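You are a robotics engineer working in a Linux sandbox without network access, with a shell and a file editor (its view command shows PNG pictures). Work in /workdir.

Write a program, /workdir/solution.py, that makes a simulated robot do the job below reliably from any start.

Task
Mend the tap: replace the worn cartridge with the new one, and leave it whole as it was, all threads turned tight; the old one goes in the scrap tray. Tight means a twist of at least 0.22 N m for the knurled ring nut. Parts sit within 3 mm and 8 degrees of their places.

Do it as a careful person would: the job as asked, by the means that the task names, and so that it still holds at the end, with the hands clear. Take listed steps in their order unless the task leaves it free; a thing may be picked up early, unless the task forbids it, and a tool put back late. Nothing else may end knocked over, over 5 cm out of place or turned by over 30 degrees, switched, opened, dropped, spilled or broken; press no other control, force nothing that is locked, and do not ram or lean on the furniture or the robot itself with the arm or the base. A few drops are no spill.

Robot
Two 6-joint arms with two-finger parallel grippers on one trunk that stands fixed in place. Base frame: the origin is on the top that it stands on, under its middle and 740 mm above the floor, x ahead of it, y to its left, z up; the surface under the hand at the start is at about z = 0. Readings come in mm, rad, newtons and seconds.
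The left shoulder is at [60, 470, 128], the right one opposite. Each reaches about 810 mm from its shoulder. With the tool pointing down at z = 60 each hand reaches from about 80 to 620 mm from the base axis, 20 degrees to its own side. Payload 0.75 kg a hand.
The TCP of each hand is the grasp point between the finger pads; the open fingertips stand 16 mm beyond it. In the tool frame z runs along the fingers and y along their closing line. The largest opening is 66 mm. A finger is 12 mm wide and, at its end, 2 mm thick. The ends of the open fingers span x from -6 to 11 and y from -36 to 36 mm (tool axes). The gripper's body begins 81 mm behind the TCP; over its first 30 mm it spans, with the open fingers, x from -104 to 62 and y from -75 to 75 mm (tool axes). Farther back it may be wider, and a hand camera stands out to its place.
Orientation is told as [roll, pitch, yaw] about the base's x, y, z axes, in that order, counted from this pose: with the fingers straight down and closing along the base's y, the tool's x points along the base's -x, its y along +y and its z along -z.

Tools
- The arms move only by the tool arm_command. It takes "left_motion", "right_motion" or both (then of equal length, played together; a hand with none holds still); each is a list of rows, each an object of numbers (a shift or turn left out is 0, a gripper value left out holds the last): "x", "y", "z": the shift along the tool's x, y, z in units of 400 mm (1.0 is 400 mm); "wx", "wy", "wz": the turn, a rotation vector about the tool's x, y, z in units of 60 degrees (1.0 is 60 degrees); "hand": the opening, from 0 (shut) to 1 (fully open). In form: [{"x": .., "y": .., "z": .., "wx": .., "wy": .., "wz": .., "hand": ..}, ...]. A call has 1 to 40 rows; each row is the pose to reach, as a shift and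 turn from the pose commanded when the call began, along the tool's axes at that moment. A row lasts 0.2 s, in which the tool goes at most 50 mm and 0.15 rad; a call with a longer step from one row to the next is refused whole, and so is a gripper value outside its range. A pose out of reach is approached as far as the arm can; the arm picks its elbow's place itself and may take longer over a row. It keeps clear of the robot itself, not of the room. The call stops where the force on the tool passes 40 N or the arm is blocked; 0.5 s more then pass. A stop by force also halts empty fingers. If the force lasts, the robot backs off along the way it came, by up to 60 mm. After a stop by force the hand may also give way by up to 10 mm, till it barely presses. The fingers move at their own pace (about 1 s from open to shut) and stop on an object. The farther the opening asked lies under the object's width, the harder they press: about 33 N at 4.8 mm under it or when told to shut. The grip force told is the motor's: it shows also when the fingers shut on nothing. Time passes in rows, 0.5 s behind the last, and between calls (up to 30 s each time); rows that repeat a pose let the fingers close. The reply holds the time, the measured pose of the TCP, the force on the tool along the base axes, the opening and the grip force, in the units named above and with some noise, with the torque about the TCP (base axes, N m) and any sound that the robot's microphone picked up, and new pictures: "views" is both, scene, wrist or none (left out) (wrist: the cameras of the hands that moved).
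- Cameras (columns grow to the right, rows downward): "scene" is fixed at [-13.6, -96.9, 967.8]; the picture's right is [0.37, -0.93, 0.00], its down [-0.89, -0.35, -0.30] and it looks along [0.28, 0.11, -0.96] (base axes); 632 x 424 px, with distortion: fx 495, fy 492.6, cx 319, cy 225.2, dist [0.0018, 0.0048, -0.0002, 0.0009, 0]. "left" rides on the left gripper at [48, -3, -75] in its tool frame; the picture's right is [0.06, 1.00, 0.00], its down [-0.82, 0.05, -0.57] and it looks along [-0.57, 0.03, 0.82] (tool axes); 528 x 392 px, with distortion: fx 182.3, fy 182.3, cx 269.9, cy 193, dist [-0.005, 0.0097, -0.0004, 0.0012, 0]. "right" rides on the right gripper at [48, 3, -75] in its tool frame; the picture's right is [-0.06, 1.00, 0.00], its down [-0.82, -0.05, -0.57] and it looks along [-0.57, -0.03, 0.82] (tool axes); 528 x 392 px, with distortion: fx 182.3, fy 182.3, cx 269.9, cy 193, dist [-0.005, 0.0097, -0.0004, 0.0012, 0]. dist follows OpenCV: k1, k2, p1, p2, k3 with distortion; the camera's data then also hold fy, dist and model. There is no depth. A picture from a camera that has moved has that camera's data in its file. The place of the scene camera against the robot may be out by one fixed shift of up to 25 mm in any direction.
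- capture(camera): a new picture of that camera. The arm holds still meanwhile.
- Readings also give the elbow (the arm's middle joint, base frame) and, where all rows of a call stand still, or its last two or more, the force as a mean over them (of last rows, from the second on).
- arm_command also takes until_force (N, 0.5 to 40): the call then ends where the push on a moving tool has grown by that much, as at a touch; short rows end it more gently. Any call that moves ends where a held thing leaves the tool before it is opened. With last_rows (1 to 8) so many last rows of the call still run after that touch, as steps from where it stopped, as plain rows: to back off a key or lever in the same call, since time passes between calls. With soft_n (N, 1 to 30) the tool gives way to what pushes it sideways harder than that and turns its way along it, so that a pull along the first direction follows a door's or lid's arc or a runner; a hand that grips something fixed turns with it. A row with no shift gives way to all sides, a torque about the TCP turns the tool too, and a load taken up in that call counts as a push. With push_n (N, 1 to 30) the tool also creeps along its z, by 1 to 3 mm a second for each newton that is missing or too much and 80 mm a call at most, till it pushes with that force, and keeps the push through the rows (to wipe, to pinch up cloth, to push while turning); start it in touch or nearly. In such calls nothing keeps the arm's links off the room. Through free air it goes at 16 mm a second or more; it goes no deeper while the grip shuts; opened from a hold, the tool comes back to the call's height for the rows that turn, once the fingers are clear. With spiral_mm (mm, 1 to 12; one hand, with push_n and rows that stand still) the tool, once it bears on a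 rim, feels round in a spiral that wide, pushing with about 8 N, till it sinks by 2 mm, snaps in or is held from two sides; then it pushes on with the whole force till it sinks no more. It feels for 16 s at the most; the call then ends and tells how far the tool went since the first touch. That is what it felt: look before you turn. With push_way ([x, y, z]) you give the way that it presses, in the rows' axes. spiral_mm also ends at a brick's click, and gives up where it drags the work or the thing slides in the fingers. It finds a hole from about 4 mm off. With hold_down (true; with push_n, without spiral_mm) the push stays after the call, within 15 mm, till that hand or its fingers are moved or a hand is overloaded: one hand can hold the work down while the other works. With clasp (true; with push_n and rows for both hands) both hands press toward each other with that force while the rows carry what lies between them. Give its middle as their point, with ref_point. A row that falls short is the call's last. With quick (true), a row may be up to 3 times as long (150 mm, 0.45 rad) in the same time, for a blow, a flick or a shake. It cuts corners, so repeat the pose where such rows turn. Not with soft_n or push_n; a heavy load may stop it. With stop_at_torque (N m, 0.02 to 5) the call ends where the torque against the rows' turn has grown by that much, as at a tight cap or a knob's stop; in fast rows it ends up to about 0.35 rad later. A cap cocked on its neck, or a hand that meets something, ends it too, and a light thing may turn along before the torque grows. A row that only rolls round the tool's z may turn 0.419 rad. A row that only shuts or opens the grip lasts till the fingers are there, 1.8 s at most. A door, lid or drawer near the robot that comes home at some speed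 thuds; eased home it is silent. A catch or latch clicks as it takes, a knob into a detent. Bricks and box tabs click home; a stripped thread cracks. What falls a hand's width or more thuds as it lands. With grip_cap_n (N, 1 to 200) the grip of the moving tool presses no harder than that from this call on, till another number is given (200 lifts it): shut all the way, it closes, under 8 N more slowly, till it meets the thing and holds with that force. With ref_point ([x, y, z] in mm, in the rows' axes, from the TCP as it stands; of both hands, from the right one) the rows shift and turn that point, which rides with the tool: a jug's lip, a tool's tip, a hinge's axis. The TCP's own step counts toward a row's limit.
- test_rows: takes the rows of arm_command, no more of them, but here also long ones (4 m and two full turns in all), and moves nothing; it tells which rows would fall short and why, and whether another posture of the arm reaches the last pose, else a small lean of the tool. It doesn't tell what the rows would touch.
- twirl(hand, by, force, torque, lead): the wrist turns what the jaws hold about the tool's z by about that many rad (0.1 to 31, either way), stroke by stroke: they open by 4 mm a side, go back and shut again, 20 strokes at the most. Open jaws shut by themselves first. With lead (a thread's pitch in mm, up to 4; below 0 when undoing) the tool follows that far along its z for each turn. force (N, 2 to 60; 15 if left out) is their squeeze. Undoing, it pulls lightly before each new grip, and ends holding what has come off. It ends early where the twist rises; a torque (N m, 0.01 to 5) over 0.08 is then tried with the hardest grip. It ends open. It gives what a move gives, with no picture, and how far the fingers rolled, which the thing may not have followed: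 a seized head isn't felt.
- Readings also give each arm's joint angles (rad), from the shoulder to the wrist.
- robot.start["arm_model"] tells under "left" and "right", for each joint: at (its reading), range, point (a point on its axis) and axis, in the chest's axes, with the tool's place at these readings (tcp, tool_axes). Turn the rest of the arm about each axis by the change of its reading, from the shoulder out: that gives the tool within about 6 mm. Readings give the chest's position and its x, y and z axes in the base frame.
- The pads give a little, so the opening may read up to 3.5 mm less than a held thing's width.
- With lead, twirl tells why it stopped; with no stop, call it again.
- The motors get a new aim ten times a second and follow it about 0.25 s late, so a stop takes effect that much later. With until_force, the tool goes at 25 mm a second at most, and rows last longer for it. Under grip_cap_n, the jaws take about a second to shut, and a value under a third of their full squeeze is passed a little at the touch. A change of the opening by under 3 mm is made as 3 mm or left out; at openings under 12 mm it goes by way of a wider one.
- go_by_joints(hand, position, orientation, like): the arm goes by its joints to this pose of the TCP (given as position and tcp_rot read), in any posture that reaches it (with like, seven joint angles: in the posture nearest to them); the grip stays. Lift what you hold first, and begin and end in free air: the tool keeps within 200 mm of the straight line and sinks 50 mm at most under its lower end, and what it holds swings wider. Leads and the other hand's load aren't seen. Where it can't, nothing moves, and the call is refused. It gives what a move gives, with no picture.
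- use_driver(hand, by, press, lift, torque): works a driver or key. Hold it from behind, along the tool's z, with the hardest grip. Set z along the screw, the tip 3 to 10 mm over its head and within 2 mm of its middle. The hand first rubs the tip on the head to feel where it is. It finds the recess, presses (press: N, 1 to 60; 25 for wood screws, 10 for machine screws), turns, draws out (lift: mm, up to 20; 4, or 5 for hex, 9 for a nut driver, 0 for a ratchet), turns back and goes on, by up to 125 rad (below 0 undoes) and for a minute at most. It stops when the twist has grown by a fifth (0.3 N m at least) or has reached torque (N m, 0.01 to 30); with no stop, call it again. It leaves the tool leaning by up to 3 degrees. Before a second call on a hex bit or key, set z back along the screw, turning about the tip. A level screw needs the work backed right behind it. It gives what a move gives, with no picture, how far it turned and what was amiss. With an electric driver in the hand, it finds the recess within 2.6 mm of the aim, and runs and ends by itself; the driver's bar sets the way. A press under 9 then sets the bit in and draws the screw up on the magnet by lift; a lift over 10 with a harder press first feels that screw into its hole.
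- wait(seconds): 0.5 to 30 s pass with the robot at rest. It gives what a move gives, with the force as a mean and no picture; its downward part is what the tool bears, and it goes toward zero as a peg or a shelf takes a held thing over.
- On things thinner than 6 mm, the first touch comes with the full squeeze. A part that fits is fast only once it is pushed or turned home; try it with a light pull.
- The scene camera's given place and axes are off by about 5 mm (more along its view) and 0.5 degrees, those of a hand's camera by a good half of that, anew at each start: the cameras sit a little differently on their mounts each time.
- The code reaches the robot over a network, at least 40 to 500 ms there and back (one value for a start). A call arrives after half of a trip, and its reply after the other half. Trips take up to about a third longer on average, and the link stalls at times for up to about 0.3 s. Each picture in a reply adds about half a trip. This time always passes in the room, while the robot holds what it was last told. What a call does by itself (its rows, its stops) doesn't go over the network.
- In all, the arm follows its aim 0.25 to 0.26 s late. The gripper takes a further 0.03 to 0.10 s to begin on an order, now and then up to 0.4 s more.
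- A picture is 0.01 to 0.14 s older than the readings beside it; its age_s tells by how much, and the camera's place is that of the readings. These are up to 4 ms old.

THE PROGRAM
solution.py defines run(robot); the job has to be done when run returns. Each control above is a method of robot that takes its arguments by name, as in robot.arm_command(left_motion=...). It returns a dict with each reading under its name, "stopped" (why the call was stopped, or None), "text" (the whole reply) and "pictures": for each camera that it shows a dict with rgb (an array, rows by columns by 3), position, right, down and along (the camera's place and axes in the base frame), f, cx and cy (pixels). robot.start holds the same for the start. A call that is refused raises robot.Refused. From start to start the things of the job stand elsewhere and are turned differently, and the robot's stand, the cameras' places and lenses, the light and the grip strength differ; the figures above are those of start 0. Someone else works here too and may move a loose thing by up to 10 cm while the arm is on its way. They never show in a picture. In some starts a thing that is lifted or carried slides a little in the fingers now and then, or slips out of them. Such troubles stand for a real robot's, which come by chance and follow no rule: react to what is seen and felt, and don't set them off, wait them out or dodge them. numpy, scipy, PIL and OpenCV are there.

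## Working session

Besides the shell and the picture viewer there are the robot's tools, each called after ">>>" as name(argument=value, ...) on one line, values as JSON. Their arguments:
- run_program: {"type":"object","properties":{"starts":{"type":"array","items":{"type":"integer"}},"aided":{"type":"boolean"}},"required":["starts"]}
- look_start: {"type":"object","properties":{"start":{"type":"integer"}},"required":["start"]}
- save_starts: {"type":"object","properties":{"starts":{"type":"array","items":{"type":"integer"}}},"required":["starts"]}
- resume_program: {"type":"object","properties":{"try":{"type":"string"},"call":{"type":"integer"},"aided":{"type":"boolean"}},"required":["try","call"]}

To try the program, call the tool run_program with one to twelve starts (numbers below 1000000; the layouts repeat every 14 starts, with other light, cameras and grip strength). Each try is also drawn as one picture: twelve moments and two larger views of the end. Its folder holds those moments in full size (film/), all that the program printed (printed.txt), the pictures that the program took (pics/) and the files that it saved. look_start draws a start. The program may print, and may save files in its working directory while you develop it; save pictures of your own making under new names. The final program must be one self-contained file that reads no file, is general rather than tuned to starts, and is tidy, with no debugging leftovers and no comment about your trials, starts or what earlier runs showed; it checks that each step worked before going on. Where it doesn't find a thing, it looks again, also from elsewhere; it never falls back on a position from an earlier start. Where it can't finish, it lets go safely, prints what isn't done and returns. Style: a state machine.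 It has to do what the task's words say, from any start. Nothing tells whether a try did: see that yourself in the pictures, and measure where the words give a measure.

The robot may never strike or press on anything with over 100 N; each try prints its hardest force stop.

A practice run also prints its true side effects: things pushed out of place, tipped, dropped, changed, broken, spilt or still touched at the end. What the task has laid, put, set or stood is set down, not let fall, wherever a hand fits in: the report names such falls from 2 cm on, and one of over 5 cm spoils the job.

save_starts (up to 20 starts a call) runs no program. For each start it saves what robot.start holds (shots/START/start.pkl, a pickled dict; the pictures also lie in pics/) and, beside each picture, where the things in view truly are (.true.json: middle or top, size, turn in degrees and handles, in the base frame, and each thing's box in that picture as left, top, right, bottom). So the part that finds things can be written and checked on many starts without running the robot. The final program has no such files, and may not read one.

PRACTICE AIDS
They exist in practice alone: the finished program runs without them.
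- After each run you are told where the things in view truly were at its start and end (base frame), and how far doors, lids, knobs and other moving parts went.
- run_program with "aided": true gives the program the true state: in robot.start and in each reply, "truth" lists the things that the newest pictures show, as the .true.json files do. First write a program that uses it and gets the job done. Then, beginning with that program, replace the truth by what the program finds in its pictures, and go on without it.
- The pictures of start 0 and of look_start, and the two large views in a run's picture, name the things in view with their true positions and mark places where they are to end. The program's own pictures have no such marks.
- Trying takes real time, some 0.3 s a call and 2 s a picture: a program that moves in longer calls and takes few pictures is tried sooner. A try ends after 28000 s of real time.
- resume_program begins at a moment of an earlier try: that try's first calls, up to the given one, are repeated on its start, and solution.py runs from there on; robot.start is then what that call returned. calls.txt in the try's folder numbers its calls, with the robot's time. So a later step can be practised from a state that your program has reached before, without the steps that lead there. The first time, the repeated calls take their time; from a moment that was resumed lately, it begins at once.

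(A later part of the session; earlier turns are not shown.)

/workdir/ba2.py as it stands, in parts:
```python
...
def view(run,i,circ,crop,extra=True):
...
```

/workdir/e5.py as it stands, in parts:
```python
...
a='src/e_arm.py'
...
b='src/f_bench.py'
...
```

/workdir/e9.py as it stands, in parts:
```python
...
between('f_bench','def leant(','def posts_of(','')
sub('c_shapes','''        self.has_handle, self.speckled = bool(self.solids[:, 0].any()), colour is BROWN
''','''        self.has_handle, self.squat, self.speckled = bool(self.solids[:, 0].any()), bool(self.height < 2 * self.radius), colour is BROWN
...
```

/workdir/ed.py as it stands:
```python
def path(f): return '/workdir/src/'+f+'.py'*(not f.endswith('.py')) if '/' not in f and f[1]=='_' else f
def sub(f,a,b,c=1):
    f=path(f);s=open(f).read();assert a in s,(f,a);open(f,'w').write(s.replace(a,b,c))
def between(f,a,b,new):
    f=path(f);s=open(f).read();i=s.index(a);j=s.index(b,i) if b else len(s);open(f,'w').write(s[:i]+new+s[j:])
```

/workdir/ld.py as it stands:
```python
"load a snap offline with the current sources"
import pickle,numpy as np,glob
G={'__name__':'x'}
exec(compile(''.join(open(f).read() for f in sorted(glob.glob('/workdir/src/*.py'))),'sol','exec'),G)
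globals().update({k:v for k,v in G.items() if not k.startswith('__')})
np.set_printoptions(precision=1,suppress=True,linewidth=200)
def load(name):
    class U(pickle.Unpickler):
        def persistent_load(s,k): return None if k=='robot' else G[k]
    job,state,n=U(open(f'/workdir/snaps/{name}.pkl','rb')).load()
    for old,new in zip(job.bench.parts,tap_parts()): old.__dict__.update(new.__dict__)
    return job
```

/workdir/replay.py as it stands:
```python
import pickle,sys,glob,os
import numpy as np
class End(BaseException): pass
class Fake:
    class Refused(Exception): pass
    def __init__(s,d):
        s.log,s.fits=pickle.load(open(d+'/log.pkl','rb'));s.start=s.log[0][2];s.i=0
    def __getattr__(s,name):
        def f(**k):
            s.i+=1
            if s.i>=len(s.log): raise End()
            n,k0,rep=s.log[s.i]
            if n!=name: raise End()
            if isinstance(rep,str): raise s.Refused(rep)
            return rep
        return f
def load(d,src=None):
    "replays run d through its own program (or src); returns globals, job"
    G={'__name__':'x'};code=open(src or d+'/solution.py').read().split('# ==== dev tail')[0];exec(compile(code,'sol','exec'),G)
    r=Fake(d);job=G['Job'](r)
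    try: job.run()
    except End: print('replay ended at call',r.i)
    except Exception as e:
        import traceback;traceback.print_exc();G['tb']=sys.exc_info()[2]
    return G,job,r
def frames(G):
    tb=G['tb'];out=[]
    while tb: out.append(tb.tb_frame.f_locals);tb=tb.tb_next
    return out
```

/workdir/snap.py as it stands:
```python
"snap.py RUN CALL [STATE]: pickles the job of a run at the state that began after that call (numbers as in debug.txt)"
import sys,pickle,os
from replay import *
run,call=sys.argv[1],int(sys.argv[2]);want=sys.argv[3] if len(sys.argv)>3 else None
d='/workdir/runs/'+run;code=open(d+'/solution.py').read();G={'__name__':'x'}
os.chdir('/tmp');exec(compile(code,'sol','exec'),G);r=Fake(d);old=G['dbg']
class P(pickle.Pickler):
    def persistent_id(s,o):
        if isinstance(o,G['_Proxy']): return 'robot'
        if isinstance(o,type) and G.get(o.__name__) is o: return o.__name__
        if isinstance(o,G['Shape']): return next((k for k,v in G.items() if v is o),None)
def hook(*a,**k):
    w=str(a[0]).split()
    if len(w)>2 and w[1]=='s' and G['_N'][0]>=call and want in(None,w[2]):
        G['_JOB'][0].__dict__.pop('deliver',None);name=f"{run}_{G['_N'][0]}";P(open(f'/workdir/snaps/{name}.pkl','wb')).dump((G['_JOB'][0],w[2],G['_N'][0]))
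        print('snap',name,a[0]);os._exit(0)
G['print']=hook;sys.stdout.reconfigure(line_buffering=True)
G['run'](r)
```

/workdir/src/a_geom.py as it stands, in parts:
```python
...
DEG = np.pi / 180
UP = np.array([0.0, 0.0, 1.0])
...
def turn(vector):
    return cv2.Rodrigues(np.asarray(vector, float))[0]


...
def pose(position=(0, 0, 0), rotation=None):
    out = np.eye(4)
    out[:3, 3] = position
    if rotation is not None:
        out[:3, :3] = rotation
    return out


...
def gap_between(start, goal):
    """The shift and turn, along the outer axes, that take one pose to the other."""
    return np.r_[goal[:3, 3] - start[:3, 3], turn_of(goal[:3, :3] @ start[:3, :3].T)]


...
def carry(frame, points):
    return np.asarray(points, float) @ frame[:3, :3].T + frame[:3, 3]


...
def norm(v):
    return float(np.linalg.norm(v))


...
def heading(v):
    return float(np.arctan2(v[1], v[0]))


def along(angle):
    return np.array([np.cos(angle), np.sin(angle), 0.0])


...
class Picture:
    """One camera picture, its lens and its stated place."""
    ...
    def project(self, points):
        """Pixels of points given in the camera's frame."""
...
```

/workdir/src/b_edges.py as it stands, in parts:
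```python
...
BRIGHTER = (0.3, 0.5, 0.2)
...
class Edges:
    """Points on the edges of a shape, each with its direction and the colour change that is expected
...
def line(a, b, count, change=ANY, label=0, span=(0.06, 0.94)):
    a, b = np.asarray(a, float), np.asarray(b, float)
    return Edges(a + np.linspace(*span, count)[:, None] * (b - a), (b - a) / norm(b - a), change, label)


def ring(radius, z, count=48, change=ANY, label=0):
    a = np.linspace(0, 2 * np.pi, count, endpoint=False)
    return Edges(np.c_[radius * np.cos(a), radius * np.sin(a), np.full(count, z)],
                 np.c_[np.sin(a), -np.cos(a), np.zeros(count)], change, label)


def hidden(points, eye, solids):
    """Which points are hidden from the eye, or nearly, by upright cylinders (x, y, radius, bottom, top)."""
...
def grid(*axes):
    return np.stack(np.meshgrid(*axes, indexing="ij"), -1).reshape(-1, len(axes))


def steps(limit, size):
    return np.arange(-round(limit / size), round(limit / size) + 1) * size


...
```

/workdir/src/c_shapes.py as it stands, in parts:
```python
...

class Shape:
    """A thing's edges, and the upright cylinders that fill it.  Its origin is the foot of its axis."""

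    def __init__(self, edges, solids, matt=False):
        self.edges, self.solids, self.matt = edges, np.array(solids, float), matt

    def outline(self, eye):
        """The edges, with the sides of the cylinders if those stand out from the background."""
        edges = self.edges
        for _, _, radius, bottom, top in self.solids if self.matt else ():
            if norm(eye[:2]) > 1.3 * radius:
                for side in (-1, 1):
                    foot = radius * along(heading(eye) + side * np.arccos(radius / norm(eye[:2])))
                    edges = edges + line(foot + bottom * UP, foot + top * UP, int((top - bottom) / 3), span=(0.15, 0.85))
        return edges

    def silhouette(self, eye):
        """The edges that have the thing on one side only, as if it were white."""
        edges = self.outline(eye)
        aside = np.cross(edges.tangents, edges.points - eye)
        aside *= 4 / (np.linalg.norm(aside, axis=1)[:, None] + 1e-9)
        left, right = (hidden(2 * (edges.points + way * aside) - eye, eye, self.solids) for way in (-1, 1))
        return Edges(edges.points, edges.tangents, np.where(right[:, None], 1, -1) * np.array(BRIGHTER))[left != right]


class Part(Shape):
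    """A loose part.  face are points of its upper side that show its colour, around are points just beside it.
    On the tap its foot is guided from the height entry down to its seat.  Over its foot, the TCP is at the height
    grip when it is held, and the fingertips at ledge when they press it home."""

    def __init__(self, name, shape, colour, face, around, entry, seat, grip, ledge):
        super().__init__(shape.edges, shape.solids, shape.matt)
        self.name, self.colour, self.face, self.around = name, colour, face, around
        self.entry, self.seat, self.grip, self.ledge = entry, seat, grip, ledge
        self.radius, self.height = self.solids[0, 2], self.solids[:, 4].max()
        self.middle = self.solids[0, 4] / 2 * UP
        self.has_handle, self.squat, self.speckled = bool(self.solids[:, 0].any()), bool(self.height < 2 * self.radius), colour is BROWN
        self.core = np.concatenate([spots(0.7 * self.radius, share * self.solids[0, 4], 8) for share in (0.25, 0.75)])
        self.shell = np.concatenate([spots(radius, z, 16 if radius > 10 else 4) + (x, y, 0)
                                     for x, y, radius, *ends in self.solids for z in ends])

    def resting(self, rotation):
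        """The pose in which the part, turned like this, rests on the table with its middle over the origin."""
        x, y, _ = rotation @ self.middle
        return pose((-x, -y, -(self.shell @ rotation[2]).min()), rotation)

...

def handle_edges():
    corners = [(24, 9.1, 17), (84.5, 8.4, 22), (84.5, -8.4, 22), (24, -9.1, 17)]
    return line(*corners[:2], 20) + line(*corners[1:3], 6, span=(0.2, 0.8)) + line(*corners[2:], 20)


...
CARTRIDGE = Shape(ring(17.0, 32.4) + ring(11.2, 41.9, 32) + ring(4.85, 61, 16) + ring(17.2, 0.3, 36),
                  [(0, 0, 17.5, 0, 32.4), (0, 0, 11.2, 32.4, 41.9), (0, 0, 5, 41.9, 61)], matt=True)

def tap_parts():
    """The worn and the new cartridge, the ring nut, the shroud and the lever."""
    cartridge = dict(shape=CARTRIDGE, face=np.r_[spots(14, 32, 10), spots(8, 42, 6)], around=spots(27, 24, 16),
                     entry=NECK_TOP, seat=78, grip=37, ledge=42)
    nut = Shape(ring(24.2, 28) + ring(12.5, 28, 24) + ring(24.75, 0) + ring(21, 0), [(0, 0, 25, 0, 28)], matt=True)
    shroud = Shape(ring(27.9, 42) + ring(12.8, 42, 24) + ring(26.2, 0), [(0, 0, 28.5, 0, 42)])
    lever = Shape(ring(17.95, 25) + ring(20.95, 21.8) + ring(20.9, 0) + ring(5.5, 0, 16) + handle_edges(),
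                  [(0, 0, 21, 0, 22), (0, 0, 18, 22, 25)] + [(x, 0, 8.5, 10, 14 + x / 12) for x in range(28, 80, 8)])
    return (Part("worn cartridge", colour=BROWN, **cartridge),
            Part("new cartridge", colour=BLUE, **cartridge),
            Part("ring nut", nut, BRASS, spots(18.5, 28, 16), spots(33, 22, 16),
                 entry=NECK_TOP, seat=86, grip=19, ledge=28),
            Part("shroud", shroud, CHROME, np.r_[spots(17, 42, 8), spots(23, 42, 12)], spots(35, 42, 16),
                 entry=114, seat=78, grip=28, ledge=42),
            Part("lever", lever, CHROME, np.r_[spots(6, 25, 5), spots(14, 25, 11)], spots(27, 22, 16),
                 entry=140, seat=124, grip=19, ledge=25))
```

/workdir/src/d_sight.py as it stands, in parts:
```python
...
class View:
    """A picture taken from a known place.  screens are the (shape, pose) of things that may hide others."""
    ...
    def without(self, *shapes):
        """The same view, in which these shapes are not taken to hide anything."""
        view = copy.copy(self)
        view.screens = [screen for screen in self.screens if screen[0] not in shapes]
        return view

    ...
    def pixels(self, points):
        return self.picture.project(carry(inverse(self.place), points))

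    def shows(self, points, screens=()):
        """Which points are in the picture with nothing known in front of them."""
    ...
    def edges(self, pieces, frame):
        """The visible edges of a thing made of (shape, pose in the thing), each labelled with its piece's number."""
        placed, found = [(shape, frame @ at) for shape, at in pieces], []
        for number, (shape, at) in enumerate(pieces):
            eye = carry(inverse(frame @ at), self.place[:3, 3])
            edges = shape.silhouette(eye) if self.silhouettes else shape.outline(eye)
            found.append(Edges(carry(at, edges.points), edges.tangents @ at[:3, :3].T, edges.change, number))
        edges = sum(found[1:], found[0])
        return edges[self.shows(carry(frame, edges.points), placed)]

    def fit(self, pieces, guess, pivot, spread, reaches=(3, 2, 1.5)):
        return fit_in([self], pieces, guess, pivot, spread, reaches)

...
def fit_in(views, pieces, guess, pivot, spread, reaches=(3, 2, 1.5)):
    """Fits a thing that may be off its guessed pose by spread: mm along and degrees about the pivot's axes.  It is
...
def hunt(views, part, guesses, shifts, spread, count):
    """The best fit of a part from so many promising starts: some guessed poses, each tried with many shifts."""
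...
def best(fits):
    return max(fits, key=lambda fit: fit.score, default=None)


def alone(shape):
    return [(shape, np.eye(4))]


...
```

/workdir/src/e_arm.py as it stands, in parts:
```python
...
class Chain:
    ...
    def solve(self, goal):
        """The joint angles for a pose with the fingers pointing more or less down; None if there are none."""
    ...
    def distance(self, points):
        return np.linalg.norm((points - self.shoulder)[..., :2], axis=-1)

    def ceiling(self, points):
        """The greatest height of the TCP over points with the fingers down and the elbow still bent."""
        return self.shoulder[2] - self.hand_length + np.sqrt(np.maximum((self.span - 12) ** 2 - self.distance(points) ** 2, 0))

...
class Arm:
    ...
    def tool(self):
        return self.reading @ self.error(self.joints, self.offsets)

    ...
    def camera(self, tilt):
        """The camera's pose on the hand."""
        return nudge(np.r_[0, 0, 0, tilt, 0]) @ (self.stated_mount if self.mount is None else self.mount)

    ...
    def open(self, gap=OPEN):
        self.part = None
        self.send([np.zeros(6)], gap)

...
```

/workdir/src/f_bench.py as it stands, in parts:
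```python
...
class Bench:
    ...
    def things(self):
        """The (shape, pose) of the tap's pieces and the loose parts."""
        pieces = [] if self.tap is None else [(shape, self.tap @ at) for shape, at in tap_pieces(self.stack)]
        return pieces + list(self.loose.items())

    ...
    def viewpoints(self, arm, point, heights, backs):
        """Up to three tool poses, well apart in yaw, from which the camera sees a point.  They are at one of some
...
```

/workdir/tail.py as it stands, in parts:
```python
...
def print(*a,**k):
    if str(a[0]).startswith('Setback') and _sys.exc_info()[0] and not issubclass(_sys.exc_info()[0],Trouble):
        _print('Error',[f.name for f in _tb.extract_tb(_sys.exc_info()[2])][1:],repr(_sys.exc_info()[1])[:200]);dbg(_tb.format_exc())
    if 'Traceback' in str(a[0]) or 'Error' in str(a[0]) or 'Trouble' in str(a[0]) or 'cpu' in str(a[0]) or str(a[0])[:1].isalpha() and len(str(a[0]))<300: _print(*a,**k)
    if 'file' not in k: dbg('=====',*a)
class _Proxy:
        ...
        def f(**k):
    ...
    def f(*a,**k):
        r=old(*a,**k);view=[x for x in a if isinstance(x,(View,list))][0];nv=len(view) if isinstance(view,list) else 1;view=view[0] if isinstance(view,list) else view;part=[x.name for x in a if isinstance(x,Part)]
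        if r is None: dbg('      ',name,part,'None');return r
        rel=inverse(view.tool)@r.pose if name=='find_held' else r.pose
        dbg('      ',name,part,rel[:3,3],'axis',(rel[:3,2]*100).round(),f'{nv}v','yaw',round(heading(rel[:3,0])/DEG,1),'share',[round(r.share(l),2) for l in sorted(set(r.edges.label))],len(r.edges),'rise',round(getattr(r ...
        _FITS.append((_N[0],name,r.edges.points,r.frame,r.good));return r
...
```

View /workdir/v/a.png

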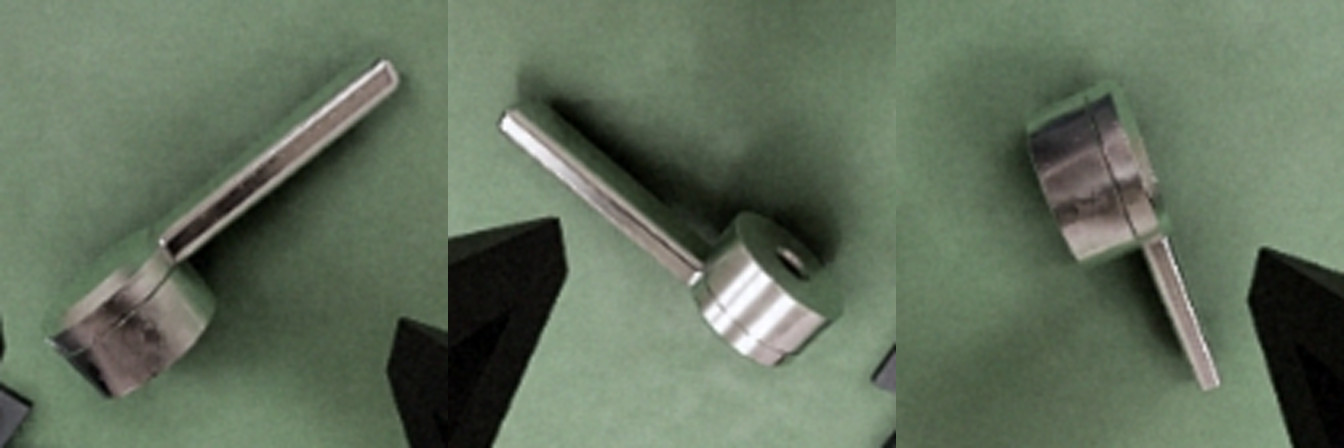

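```bash
cd /workdir && (for s in 0 1; do python3 snap.py 033_start$s 1 choose; done) & (cd /workdir; for s in 5 6; do python3 snap.py 033_start$s 1 choose; done) & wait; cd /workdir; cat >> ld.py <<'E'
import os
def runjob(run): return load(sorted((f[:-4] for f in os.listdir('/workdir/snaps') if f.startswith(run+'_')),key=lambda n:int(n.split('_')[-1]))[0])
def runlog(run): return pickle.load(open(f'/workdir/runs/{run}/log.pkl','rb'))[0]
def logview(job,log,call):
    rep=log[call][2];job.link.readings.update(rep);side=list(rep['pictures'])[0];P=Picture(rep['pictures'][side])
    if side=='scene': v=View(P,pose(job.scene_shift)@P.place)
    else:
        arm=[a for a in job.arms if a.side==side][0];v=View(P,arm.tool@arm.camera(arm.camera_tilt),arm.tool,arm.gap)
    v.screens=job.bench.things();v.truth={t['name']:t for t in rep.get('truth') or [] if 'centre' in t};return v
def draw(view,fit=None,S=240,label='',shape=None,frame=None):
    P=view.picture
    if fit is not None and shape is None: pts,good=carry(fit.pose,fit.edges.points),fit.good
    else: pts=carry(frame,view.without(shape).edges(alone(shape),frame).points);good=np.ones(len(pts),bool)
    px=view.pixels(pts)
    c=(px.min(0)+px.max(0))/2;k=S/((px.max(0)-px.min(0)).max()+24)
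    M=np.array([[k,0,S/2-k*c[0]],[0,k,S/2-k*c[1]]]);b=cv2.warpAffine(np.array(P.rgb,np.uint8)[...,::-1].copy(),M,(S,S),flags=cv2.INTER_CUBIC)
    for p,g in zip(px@M[:,:2].T+M[:,2],good): cv2.circle(b,tuple(int(round(v)) for v in p),1,(0,255,255) if g else (255,0,255),-1)
    cv2.putText(b,label,(4,12),0,.4,(255,255,255));return b
def sheet(ims,n=5):
    while len(ims)%n: ims.append(ims[0]*0)
    cv2.imwrite('/workdir/v/a.png',np.vstack([np.hstack(ims[i:i+n]) for i in range(0,len(ims),n)]))
E
cat > t22.py <<'E'
from ld import *
out={}
for run in ('033_start0','033_start1','033_start5','033_start6'):
    job,log=runjob(run),runlog(run);job.bench.stack.pop();keep=[]
    for n,(name,k,rep) in enumerate(log):
        if n and isinstance(rep,dict) and rep.get('pictures'):
            t=[t for t in rep['truth'] if 'lever' in t['name'] and 'centre' in t]
            if t and t[0]['centre'][2]<25:
                v=logview(job,log,n);c=np.array(t[0]['centre']);d=norm(v.place[:3,3]-c)
                if (d<330 or v.tool is None) and v.shows(c[None])[0]: keep.append((n,round(d),v))
    print(run,t and t[0],[(n,d) for n,d,_ in keep][:40]);out[run]=[(n,v.truth) for n,_,v in keep]
pickle.dump(out,open('data/lever_calls.pk','wb'))
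E
python3 t22.py | cut -c1-900
```

```text
snap 033_start0_22     56 s  choose 
snap 033_start5_25     74 s  choose 
snap 033_start1_23     63 s  choose 
snap 033_start6_25     70 s  choose 
033_start0 {'name': 'tap lever', 'centre': [239.0, 217.0, 17.0], 'size': [105.0, 42.0, 25.0], 'yaw': 74.0, 'tilt': 90, 'foot_top_z': [-12.0, 45.0]} [(39, 308), (41, 274), (50, 1038), (78, 329), (81, 158), (83, 176), (86, 174), (97, 1038), (99, 298), (101, 303), (108, 322), (111, 321), (127, 248), (138, 310), (140, 289), (142, 178), (144, 271), (148, 202), (152, 303), (154, 291), (159, 200), (164, 316), (167, 280), (197, 126), (201, 1038), (226, 269), (228, 163), (230, 174), (233, 179), (236, 277), (239, 280), (245, 201), (251, 1038), (253, 310), (255, 180), (257, 271), (261, 195), (263, 287), (266, 300), (268, 291)]
033_start1 {'name': 'tap lever', 'centre': [294.0, 156.0, 83.0], 'size': [105.0, 42.0, 25.0], 'yaw': -80.0, 'tilt': 92, 'foot_top_z': [27.0, 140.0]} [(40, 268), (42, 307), (47, 281), (51, 1059), (54, 172), (57, 174), (59, 221), (62, 139)]
033_start5 {'name': 'tap lever', 'centre': [346.0, -107.0, 17.0], 'size': [105.0, 42.0, 25.0], 'yaw': -56.0, 'tilt': 90, 'foot_top_z': [-12.0, 45.0]} [(44, 317), (46, 264), (50, 305), (55, 1177), (87, 281), (89, 160), (92, 196), (95, 226), (105, 210), (108, 1177), (111, 170), (114, 199), (117, 165), (128, 279), (130, 279), (133, 278), (140, 169), (144, 212), (152, 1177), (187, 279), (189, 159), (192, 198), (195, 227), (205, 210), (208, 1177), (210, 168), (214, 209), (216, 198), (226, 279), (228, 278), (231, 278), (244, 177), (247, 168), (250, 244), (255, 260), (257, 203), (260, 217), (274, 268), (277, 298), (314, 225)]
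033_start6 {'name': 'tap lever', 'centre': [321.0, 16.0, 17.0], 'size': [105.0, 42.0, 25.0], 'yaw': 167.0, 'tilt': 90, 'foot_top_z': [-12.0, 45.0]} [(46, 273), (50, 275), (55, 1168), (79, 307), (81, 164), (83, 189), (86, 170), (89, 277), (94, 1168), (111, 305), (113, 283), (116, 302), (118, 205), (122, 230), (125, 271), (135, 295), (137, 291), (140, 278), (189, 272), (193, 272), (198, 1168), (200, 167), (202, 158), (205, 197), (223, 307), (226, 202), (229, 237), (233, 217), (238, 277), (243, 1168), (260, 306), (262, 279), (265, 304), (270, 226), (277, 290), (287, 294), (289, 290), (292, 280), (308, 162), (315, 247)]
```

```bash
cd /workdir && cat > t23.py <<'E'
from ld import *
def truepose(t,side,pitch=7.5):
    R=turn(t['yaw']*DEG*UP)@turn((0,pitch*DEG,0))@turn((side*np.pi/2,0,0))
    return pose(np.array(t['centre'])-R@np.array([31.5,0,12.5]),R)
SETS=[('033_start0',[81,83,86],0),('033_start5',[89,92,95],0),('033_start5',[111,114,117],0),('033_start6',[81,83,86],0),('033_start6',[200,202,205],0)]
def getsets():
    cache={}
    for run,calls,_ in SETS:
        if run not in cache: job=runjob(run);job.bench.stack.pop();cache[run]=job,runlog(run)
        job,log=cache[run];yield run,calls,job,[logview(job,log,c) for c in calls]
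if __name__=='__main__':
    ims=[]
    for run,calls,job,views in list(getsets())[:4]:
        if calls[0]==111: continue
        lever=job.bench.lever;t=views[0].truth['tap lever']
        fits=[hunt(views,lever,[truepose(t,s)],grid(steps(6,1.5),steps(6,1.5),[0.]),[3,3,1,2,2,3],6) for s in (1,-1)]
        print(run,[round(f.score,2) for f in fits],[(f.pose[:3,3]-truepose(t,s)[:3,3]) for f,s in zip(fits,(1,-1))])
        f=best(fits)
        ims+=[draw(v,shape=lever,frame=f.pose,S=420) for v in views]
    sheet(ims,3)
E
python3 t23.py
```

```text
033_start0 [np.float64(0.17), np.float64(0.13)] [array([6.6, 4.9, 0.3]), array([ 4.9,  5.3, -0.3])]
033_start5 [np.float64(0.32), np.float64(0.31)] [array([ 5.6,  0.3, -0.2]), array([6.4, 0.5, 0.4])]
033_start6 [np.float64(0.08), np.float64(0.13)] [array([4.9, 1.6, 0. ]), array([ 5.1, -0.1, -1.4])]
```

View /workdir/v/a.png

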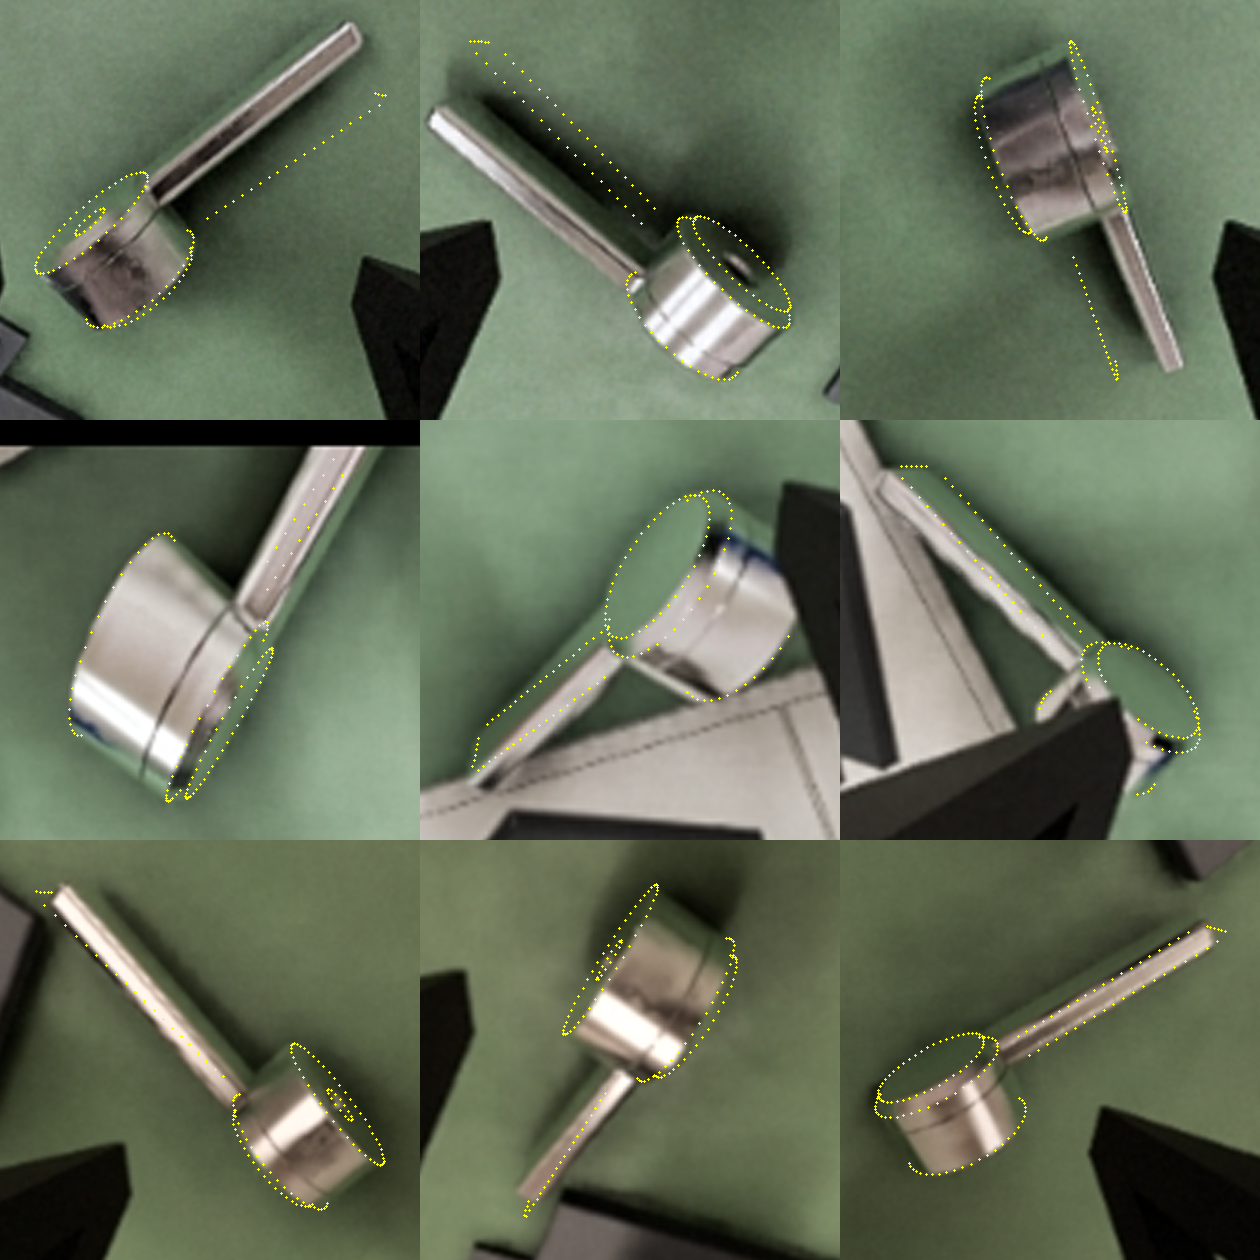

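```bash
cd /workdir && cat > e13.py <<'E'
from ed import *
between('c_shapes','class Shape:','class Part(Shape):','''class Shape:
    """A thing's edges, and the upright cylinders that fill it.  Its origin is the foot of its axis."""

    def __init__(self, edges, solids):
        self.edges, self.solids = edges, np.array(solids, float)

    def outline(self, eye, up):
        """The edges to look for, given the eye and the way up in the shape's own axes."""
        return self.edges

    def silhouette(self, eye, up):
        """The edges that have the thing on one side only, as if it were white."""
        edges = self.outline(eye, up)
        aside = np.cross(edges.tangents, edges.points - eye)
        aside *= 4 / (np.linalg.norm(aside, axis=1)[:, None] + 1e-9)
        left, right = (hidden(2 * (edges.points + way * aside) - eye, eye, self.solids) for way in (-1, 1))
        return Edges(edges.points, edges.tangents, np.where(right[:, None], 1, -1) * np.array(BRIGHTER))[left != right]


def wall_line(solid, angle):
    _, _, radius, bottom, top = solid
    foot = radius * along(angle)
    return line(foot + bottom * UP, foot + top * UP, int((top - bottom) / 3), span=(0.15, 0.85))


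''')
sub('c_shapes','''    def __init__(self, name, shape, colour, face, around, entry, seat, grip, ledge):
        super().__init__(shape.edges, shape.solids, shape.matt)
''','''    def __init__(self, name, shape, colour, face, around, entry, seat, grip, ledge, flank=None):
        super().__init__(shape.edges, shape.solids)
        self.flank = flank
''')
sub('c_shapes','''    def resting(self, rotation):''','''    def outline(self, eye, up):
        """The sides of a matt part stand out from the background.  Chrome mirrors the table, so of a part that is
        on its side only the flank shows: the quarter of its wall that mirrors the room, and the handle's edge."""
        if self.flank is None:
            return sum((wall_line(solid, heading(eye) + side * np.arccos(solid[2] / norm(eye[:2])))
                        for solid in self.solids if norm(eye[:2]) > 1.3 * solid[2] for side in (-1, 1)), self.edges)
        if abs(up[2]) > 0.5:
            return self.edges
        middle, points = heading(along(heading(eye)) + along(heading(up))), self.flank.points
        lit = np.where(points[:, 0] > self.radius + 1, points[:, 1] * up[1] > 0, points @ along(middle) > 0.72 * self.radius)
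        return sum((wall_line(self.solids[0], middle + side * 45 * DEG) for side in (-1, 1)), self.flank[lit])

    def resting(self, rotation):''')
sub('c_shapes','''    def outline(self, eye):
        """Where a side''','''    def outline(self, eye, up):
        """Where a side''')
sub('c_shapes',', matt=True)',')',5)
sub('c_shapes','''def handle_edges():
    corners = [(24, 9.1, 17), (84.5, 8.4, 22), (84.5, -8.4, 22), (24, -9.1, 17)]
    return line(*corners[:2], 20) + line(*corners[1:3], 6, span=(0.2, 0.8)) + line(*corners[2:], 20)
''','''def bar_edges(*corners):
    """The two long edges of a bar's face, and its end."""
    return line(*corners[:2], 20) + line(*corners[1:3], 6, span=(0.2, 0.8)) + line(*corners[2:], 20)
''')
sub('c_shapes','handle_edges(),\n','''
                  bar_edges((24, 9.1, 17), (84.5, 8.4, 22), (84.5, -8.4, 22), (24, -9.1, 17)),
''')
sub('c_shapes','ring(5.5, 0, 16) + \n','ring(5.5, 0, 16) +\n')
sub('c_shapes','''    return (Part("worn cartridge"''','''    lever_flank = ring(20.9, 0, 60) + ring(21, 16, 60) + ring(20.5, 23.5, 60)
    for y in (-8.7, 8.7):
        lever_flank += bar_edges((21, y, 16), (84, y, 16), (84, y, 23), (21, y, 23))
    return (Part("worn cartridge"''')
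sub('c_shapes','entry=114, seat=78, grip=28, ledge=42)','entry=114, seat=78, grip=28, ledge=42, flank=ring(27.9, 42, 80) + ring(28.2, 0, 80))')
sub('c_shapes','entry=140, seat=124, grip=19, ledge=25)','entry=140, seat=124, grip=19, ledge=25, flank=lever_flank)')
sub('d_sight','''            edges = shape.silhouette(eye) if self.silhouettes else shape.outline(eye)''','''            edges = (shape.silhouette if self.silhouettes else shape.outline)(eye, (frame @ at)[2, :3])''')
E
python3 e13.py; cat > t24.py <<'E'
from t23 import *
ims=[];res={}
for run,calls,job,views in list(getsets()):
    lever=job.bench.lever;t=views[0].truth['tap lever']
    fits=[hunt(views,lever,[truepose(t,s)],grid(steps(9,1.5),steps(9,1.5),[0.]),[3,3,2,3,3,3],6) for s in (1,-1)]
    f=best(fits);s=(1,-1)[fits.index(f)]
    print(run,[round(float(f.score),2) for f in fits],gap_between(truepose(t,s),f.pose)/np.repeat([1,DEG],3))
    each=[fit_in([v],alone(lever),f.pose,f.pose,[.7,.7,.7,.3,.3,.3]) for v in views]
    if calls[0] in(81,89): ims+=[draw(v,g,S=400) for v,g in zip(views,each)]
    for v,g in zip(views,each):
        P=g.edges.points;px=v.picture.project(carry(g.frame,P));miss=((g.targets-px)*g.normals).sum(1)
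        for ax in (0,2):
            d=((v.picture.project(carry(g.frame,P+np.eye(3)[ax]))-px)*g.normals).sum(1)
            for p,m,dd,tr,tg in zip(P,miss,d,g.trust,g.edges.tangents):
                if tr>.5 and abs(dd)>.5 and (abs(tg[2])>.9)==(ax==0): res.setdefault((('hub','root','tip')[int(p[0]>22)+int(p[0]>52)],'z%.1f'%p[2] if ax else 'end'),[]).append(m/dd)
for k,v in sorted(res.items()): print(k,len(v),np.percentile(v,[25,50,75]).round(2))
sheet(ims,3)
E
python3 t24.py
```

```text
033_start0 [0.26, 0.38] [ 6.2  6.4 -1.5 -1.3  0.2  1.3]
033_start5 [0.41, 0.26] [ 6.5 -3.2  1.7 -1.3  0.3 -1.3]
033_start5 [0.55, 0.3] [ 7.   0.9 -3.4  0.1 -1.2  0.2]
033_start6 [0.27, 0.54] [ 5.1  0.5 -3.3  1.1 -1.8  1.4]
033_start6 [0.25, 0.5] [ 3.8 -2.2 -3.  -4.4 -2.4 -1. ]
('hub', 'end') 174 [-0.3  0.   0.3]
('hub', 'z0.0') 195 [-0.1  0.2  0.5]
('hub', 'z16.0') 189 [-0.2  0.   0.2]
('hub', 'z23.5') 173 [-0.9 -0.4 -0.1]
('root', 'z16.0') 147 [-0.1  0.   0.2]
('root', 'z23.0') 147 [-0.5 -0.   0.3]
('tip', 'end') 70 [-0.2 -0.   0.1]
('tip', 'z16.0') 133 [-0.1  0.1  0.3]
('tip', 'z23.0') 133 [-0.4 -0.   0.2]
```

View /workdir/v/a.png

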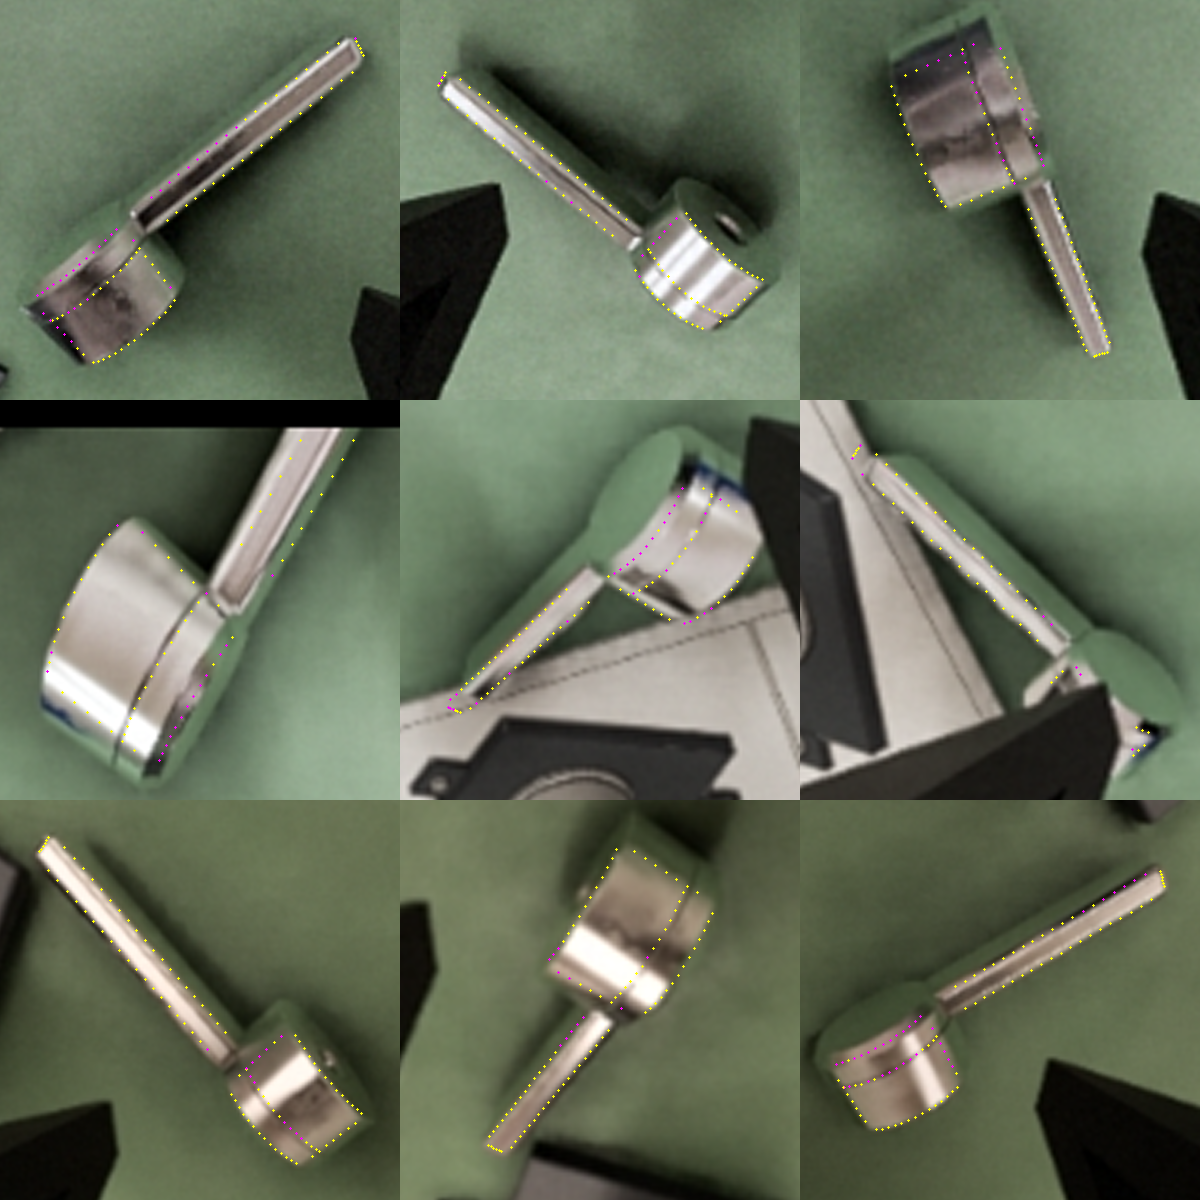

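```bash
cd /workdir && for s in 5 6; do grep -a "fell short" -B2 runs/033_start$s/debug.txt | grep -av "=====\|--" | cut -c1-150; done; cat t19.py | cut -c1-250
```

```text
147 581.1 go<travel<views_over<views_round<leads<search r 18 [-14.8 -25.5 -20.4] 121  | [160.9  76.1 199.2] 137  F [ 0.2 -1.3 -0.3] Tz 0.05 gap 65.7  
148 583.0 go<travel<views_over<views_round<leads<search r 5 [-5.5  7.1 -3. ] 31  | [153.3  77.5 192.7] 106  F [ 3.5 19.4  4.7] Tz 0.05 gap 65.7  
459 2068.6 go<travel<views_over<views_round<leads<search l 18 [272.1 -32.6 -43.6] 70  | [302.3 -59.3  99.4] 26  F [-4.2  8.7  0. ] Tz 0.01 gap 66.0  
460 2069.5 go<travel<views_over<views_round<leads<search l 3 [ 13.9 -63.7 -90. ] 15  | [302.4 -59.9 101.3] 25  F [-0.9  1.2  1.8] Tz 0.05 gap 66.0  
573 2608.5 go<travel<views_over<views_round<leads<search l 18 [260.1 -33.9 -23.5] 67  | [303.8 -58.5  99.1] 26  F [-4.4  8.5 -0.1] Tz 0.03 gap 66.0  
574 2609.3 go<travel<views_over<views_round<leads<search l 4 [  22.3  -74.9 -110.4] 18  | [304.1 -59.1  99.6] 25  F [ 0.4 -1.2  0.9] Tz 0.04 gap 66.0 
686 3127.7 go<travel<views_over<views_round<leads<search r 18 [ 58.3 162.1 -22.7] -119  | [186.1  54.2 204.2] 137  F [ -2.4 -14.1  -5.9] Tz 0.01 gap 6
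687 3128.7 go<travel<views_over<views_round<leads<search r 7 [-60.6 -10.5 -17.2] -42  | [179.6  60.9 204.7] 143  F [-1.9 -2.4 -0.1] Tz -0.01 gap 66.0 
from t9 import *
import time
rows={};ims=[]
for c in cases('find_on_tap'):
    f=find_on_tap([c['view']],c['part'],*c['args']);tr=c['true']
    if f.score<0.5 and 'worn' not in c['part'].name: print(c['id'],c['part'].name,round(f.score,2),round(f.rise,1),tr and (tr['centre'],tr['tilt']))
    else: rows.setdefault(c['part'].name,[]).append([f.score,f.rise-((inverse(c['args'][0])@c['pose'])[2,3] if c['pose'] is not None else 0)])
    if 'worn' in c['part'].name and len(ims)<5: ims.append(draw(c['view'],f))
for k,r in rows.items(): r=np.array(r);print(k,len(r),np.percentile(r,[0,10,50,90,100],axis=0).T)
rows={};t=time.time()
for c in cases('find_held'):
    f=find_held(c['view'],c['part'],*c['args']);d=apart(f.pose,level_with(f.pose,c['pose']))
    if f.score<0.5 or d>4: print(c['id'],c['part'].name,round(f.score,2),round(d,1),round(c['share'],2));ims.append(draw(c['view'],f,label=c['id']))
    rows.setdefault(c['part'].name,[]).append([f.score,d])
for k,r in rows.items(): r=np.array(r);print(k,len(r),np.percentile(r,[0,10,50,90,100],axis=0).T)
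print(time.time()-t);sheet(ims[:20])
```

```bash
cd /workdir && grep -a -E "^(45[4-9]|46[0-3]|68[3-7]) " runs/033_start6/debug.txt | sed 's/<travel//;s/<views_round<leads<search//' | cut -c1-420; grep -a -E "^(14[4-8]) " runs/033_start5/debug.txt | sed 's/<travel//;s/<views_round<leads<search//'| cut -c1-420; python3 - <<'E'
import pickle,numpy as np
for run,cs in(('033_start6',(458,459,686,687)),('033_start5',(147,148))):
    log=pickle.load(open(f'/workdir/runs/{run}/log.pkl','rb'))[0]
    for c in cs:
        r=log[c][2];print(c,[ (k,r[k]) for k in r if 'joint' in k or 'position' in k and 'chest' not in k])
print(log[0][2]['arm_model']['left']['range'])
E
```

```text
454 2034.5 go<views_over<search l 16 [-24.4  21.9  -3.5] 103  | [381.6  24.7  99.5] -159  F [-8.3 11.7 -3.3] Tz 0.0 gap 66.0  
455 2035.3 look<look<views_over<search l 1 [0. 0. 0.] 0  | [381.7  24.7  99.5] -159  F [-8.8 11.6 -2. ] Tz 0.03 gap 66.0  
456 2039.6 go<views_over<search l 18 [-25.6   2.7  -8.7] -120  | [361.9  13.4  94. ] -39  F [ 7.1 -9.4 -0.7] Tz 0.01 gap 66.0  
457 2042.8 go<views_over<search l 13 [  5.1 -15.3   7.8] -86  | [348.5   3.8 100.5] 47  F [-3.7  7.2 -1.2] Tz -0.02 gap 66.0  
458 2043.6 look<look<views_over<search l 1 [0. 0. 0.] 0  | [348.5   3.7 100.4] 47  F [-4.2  6.1 -0.2] Tz 0.01 gap 66.0  
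459 2068.6 go<views_over l 18 [272.1 -32.6 -43.6] 70  | [302.3 -59.3  99.4] 26  F [-4.2  8.7  0. ] Tz 0.01 gap 66.0  
460 2069.5 go<views_over l 3 [ 13.9 -63.7 -90. ] 15  | [302.4 -59.9 101.3] 25  F [-0.9  1.2  1.8] Tz 0.05 gap 66.0  
461 2070.3 open<recover l 1 [0. 0. 0.] 0  | [302.6 -59.3  99.5] 25  F [ 0.8 -1.7  1.8] Tz 0.01 gap 66.0  
462 2071.3 go<recover l 4 [ -0.7  -0.6 -45.4] 0  | [301.5 -57.1 115.3] 25  F [-1.5  2.3  0.8] Tz -0.01 gap 66.0  
463 2075.6 go<stand_aside<leads<search l 18 [-104.6  349.7 -170.4] 109  | [224.3 296.5 286.9] -83  F [ 3.8 -4.1  3.5] Tz -0.04 gap 66.0  
683 3092.8 go<views_over<search r 14 [-6.   4.5 48.9] 83  | [ 386.5 -207.1  170.6] -89  F [ 0.1 -0.3  3.2] Tz 0.05 gap 66.0  
684 3093.6 look<look<views_over<search r 1 [0. 0. 0.] 0  | [ 386.5 -207.1  170.4] -89  F [-1.  -1.   2.9] Tz 0.01 gap 66.0  
685 3123.5 go<views_over r 18 [119.8 -92.4 -13.6] -109  | [294.2 -85.  187.7] 19  F [-5.6 -8.  -3.7] Tz 0.0 gap 66.0  
686 3127.7 go<views_over r 18 [ 58.3 162.1 -22.7] -119  | [186.1  54.2 204.2] 137  F [ -2.4 -14.1  -5.9] Tz 0.01 gap 66.0  
687 3128.7 go<views_over r 7 [-60.6 -10.5 -17.2] -42  | [179.6  60.9 204.7] 143  F [-1.9 -2.4 -0.1] Tz -0.01 gap 66.0  
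144 549.0 look<look<views_over<search r 1 [0. 0. 0.] 0  | [ 371.2 -139.   135. ] -177  F [-2.4 -1.   0.4] Tz 0.04 gap 65.7  
145 568.3 go<views_over r 13 [-228.  -235.   -49.3] 2  | [163.5  70.6 197.8] 179  F [-1.4 -4.5  0.5] Tz -0.02 gap 65.7  
146 569.2 look<look<views_over r 1 [0. 0. 0.] 0  | [163.6  70.7 197.8] 179  F [-1.2 -4.3 -0.1] Tz -0.06 gap 65.7  
147 581.1 go<views_over r 18 [-14.8 -25.5 -20.4] 121  | [160.9  76.1 199.2] 137  F [ 0.2 -1.3 -0.3] Tz 0.05 gap 65.7  
148 583.0 go<views_over r 5 [-5.5  7.1 -3. ] 31  | [153.3  77.5 192.7] 106  F [ 3.5 19.4  4.7] Tz 0.05 gap 65.7  
458 [('left_position', [345.0, 3.4, 102.2]), ('left_joint angles', [1.035, 0.744, 0.0, 0.85, -0.031, 1.55, 1.873]), ('right_position', [211.1, -331.4, 301.9]), ('right_joint angles', [0.679, -0.471, 0.0, 1.777, 0.068, 1.845, -0.871]), ("left joints allow a turn about the tool's z of", [4.887, -1.047])]
459 [('left_position', [298.2, -59.6, 101.4]), ('left_joint angles', [1.161, 1.037, 0.0, 0.293, -0.038, 1.806, 1.627]), ('right_position', [211.2, -331.3, 302.1]), ('right_joint angles', [0.679, -0.471, 0.0, 1.775, 0.068, 1.845, -0.873]), ("left joints allow a turn about the tool's z of", [4.538, -1.396])]
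686 [('left_position', [216.0, 336.7, 298.3]), ('left_joint angles', [0.717, -0.48, 0.0, 1.792, -0.012, 1.826, -0.824]), ('right_position', [185.3, 48.5, 209.7]), ('right_joint angles', [1.36, 0.761, 0.0, 0.454, -0.077, 1.916, -1.066]), ("right joints allow a turn about the tool's z of", [4.014, -1.92])]
687 [('left_position', [216.0, 336.7, 298.3]), ('left_joint angles', [0.717, -0.48, 0.0, 1.792, -0.012, 1.826, -0.824]), ('right_position', [179.3, 55.3, 210.4]), ('right_joint angles', [1.374, 0.85, 0.0, 0.278, -0.075, 2.0, -1.176]), ("right joints allow a turn about the tool's z of", [4.189, -1.745])]
147 [('left_position', [211.9, 336.3, 301.8]), ('left_joint angles', [0.696, -0.482, 0.0, 1.784, 0.026, 1.841, -0.819]), ('right_position', [161.1, 68.4, 204.8]), ('right_joint angles', [1.367, 0.874, 0.0, 0.25, 0.056, 1.974, -1.021]), ("right joints allow a turn about the tool's z of", [4.014, -1.92])]
148 [('left_position', [211.9, 336.3, 301.8]), ('left_joint angles', [0.696, -0.482, 0.0, 1.784, 0.026, 1.841, -0.819]), ('right_position', [152.8, 69.5, 197.5]), ('right_joint angles', [1.391, 0.777, 0.0, 0.468, 0.026, 1.845, -0.466]), ("right joints allow a turn about the tool's z of", [3.491, -2.443])]
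[[-3.05433, 3.05433], [-1.81514, 1.22173], [0.0, 0.0], [0.03491, 3.10669], [-3.05433, 3.05433], [-1.8326, 2.19911], [-3.05433, 3.05433]]
```

```bash
cd /workdir && cat > t25.py <<'E'
from ld import *
for run in('033_start5','033_start6'):
    job=runjob(run);b=job.bench;b.stack.pop()
    print([a.chain.shoulder for a in job.arms],job.arms[0].chain.span,job.arms[0].chain.hand_length)
    for p in ([150,90,0],[150,-90,0],[330,90,0],[330,-90,0]):
        p=np.array(p,float)
        for a in job.arms:
            T=b.viewpoints(a,p,[215],[0,50]);print(p,a.side,round(float(a.chain.distance(p))),round(float(a.chain.ceiling(p))),[(t[:3,3].round().tolist(),round(a.chain.solve(t)[2],2)) for t in T])
E
python3 t25.py | sed 's/np.float64//g;s/\.0//g' | cut -c1-200
```

```text
[array([ 60. , 469.9, 127.8]), array([  60. , -470.1,  127.8])] 605.8463111965874 199.714646433355
[150.  90.   0.] left 390 376 [([150, 90, 215], (1.48)), ([150, 90, 215], (1.48)), ([150, 90, 215], (1.48))]
[150.  90.   0.] right 567 104 [([142, 41, 215], (0.63)), ([171, 45, 215], (0.48)), ([116, 54, 215], (0.48))]
[150. -90.   0.] left 567 104 [([142, -41, 215], (0.63)), ([180, -50, 215], (0.23)), ([109, -61, 215], (0.24))]
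[150. -90.   0.] right 391 375 [([150, -90, 215], (1.48)), ([150, -90, 215], (1.48)), ([150, -90, 215], (1.48))]
[330.  90.   0.] left 466 296 [([330, 90, 215], (18)), ([330, 90, 215], (18)), ([330, 90, 215], (18))]
[330.  90.   0.] right 622 -72 []
[330. -90.   0.] left 622 -72 []
[330. -90.   0.] right 466 296 [([330, -90, 215], (18)), ([330, -90, 215], (18)), ([330, -90, 215], (18))]
[array([ 59.9, 470.1, 127.9]), array([  59.9, -469.9,  127.9])] 605.890443692661 199.71334457166344
[150.  90.   0.] left 391 376 [([150, 90, 215], (1.48)), ([150, 90, 215], (1.48)), ([150, 90, 215], (1.48))]
[150.  90.   0.] right 567 105 [([142, 41, 215], (0.63)), ([180, 50, 215], (0.24)), ([109, 61, 215], (0.25))]
[150. -90.   0.] left 567 104 [([142, -41, 215], (0.63)), ([116, -54, 215], (0.48)), ([171, -45, 215], (0.48))]
[150. -90.   0.] right 390 376 [([150, -90, 215], (1.48)), ([150, -90, 215], (1.48)), ([150, -90, 215], (1.48))]
[330.  90.   0.] left 466 296 [([330, 90, 215], (18)), ([330, 90, 215], (18)), ([330, 90, 215], (18))]
[330.  90.   0.] right 622 -72 []
[330. -90.   0.] left 622 -72 []
[330. -90.   0.] right 466 296 [([330, -90, 215], (18)), ([330, -90, 215], (18)), ([330, -90, 215], (18))]
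```

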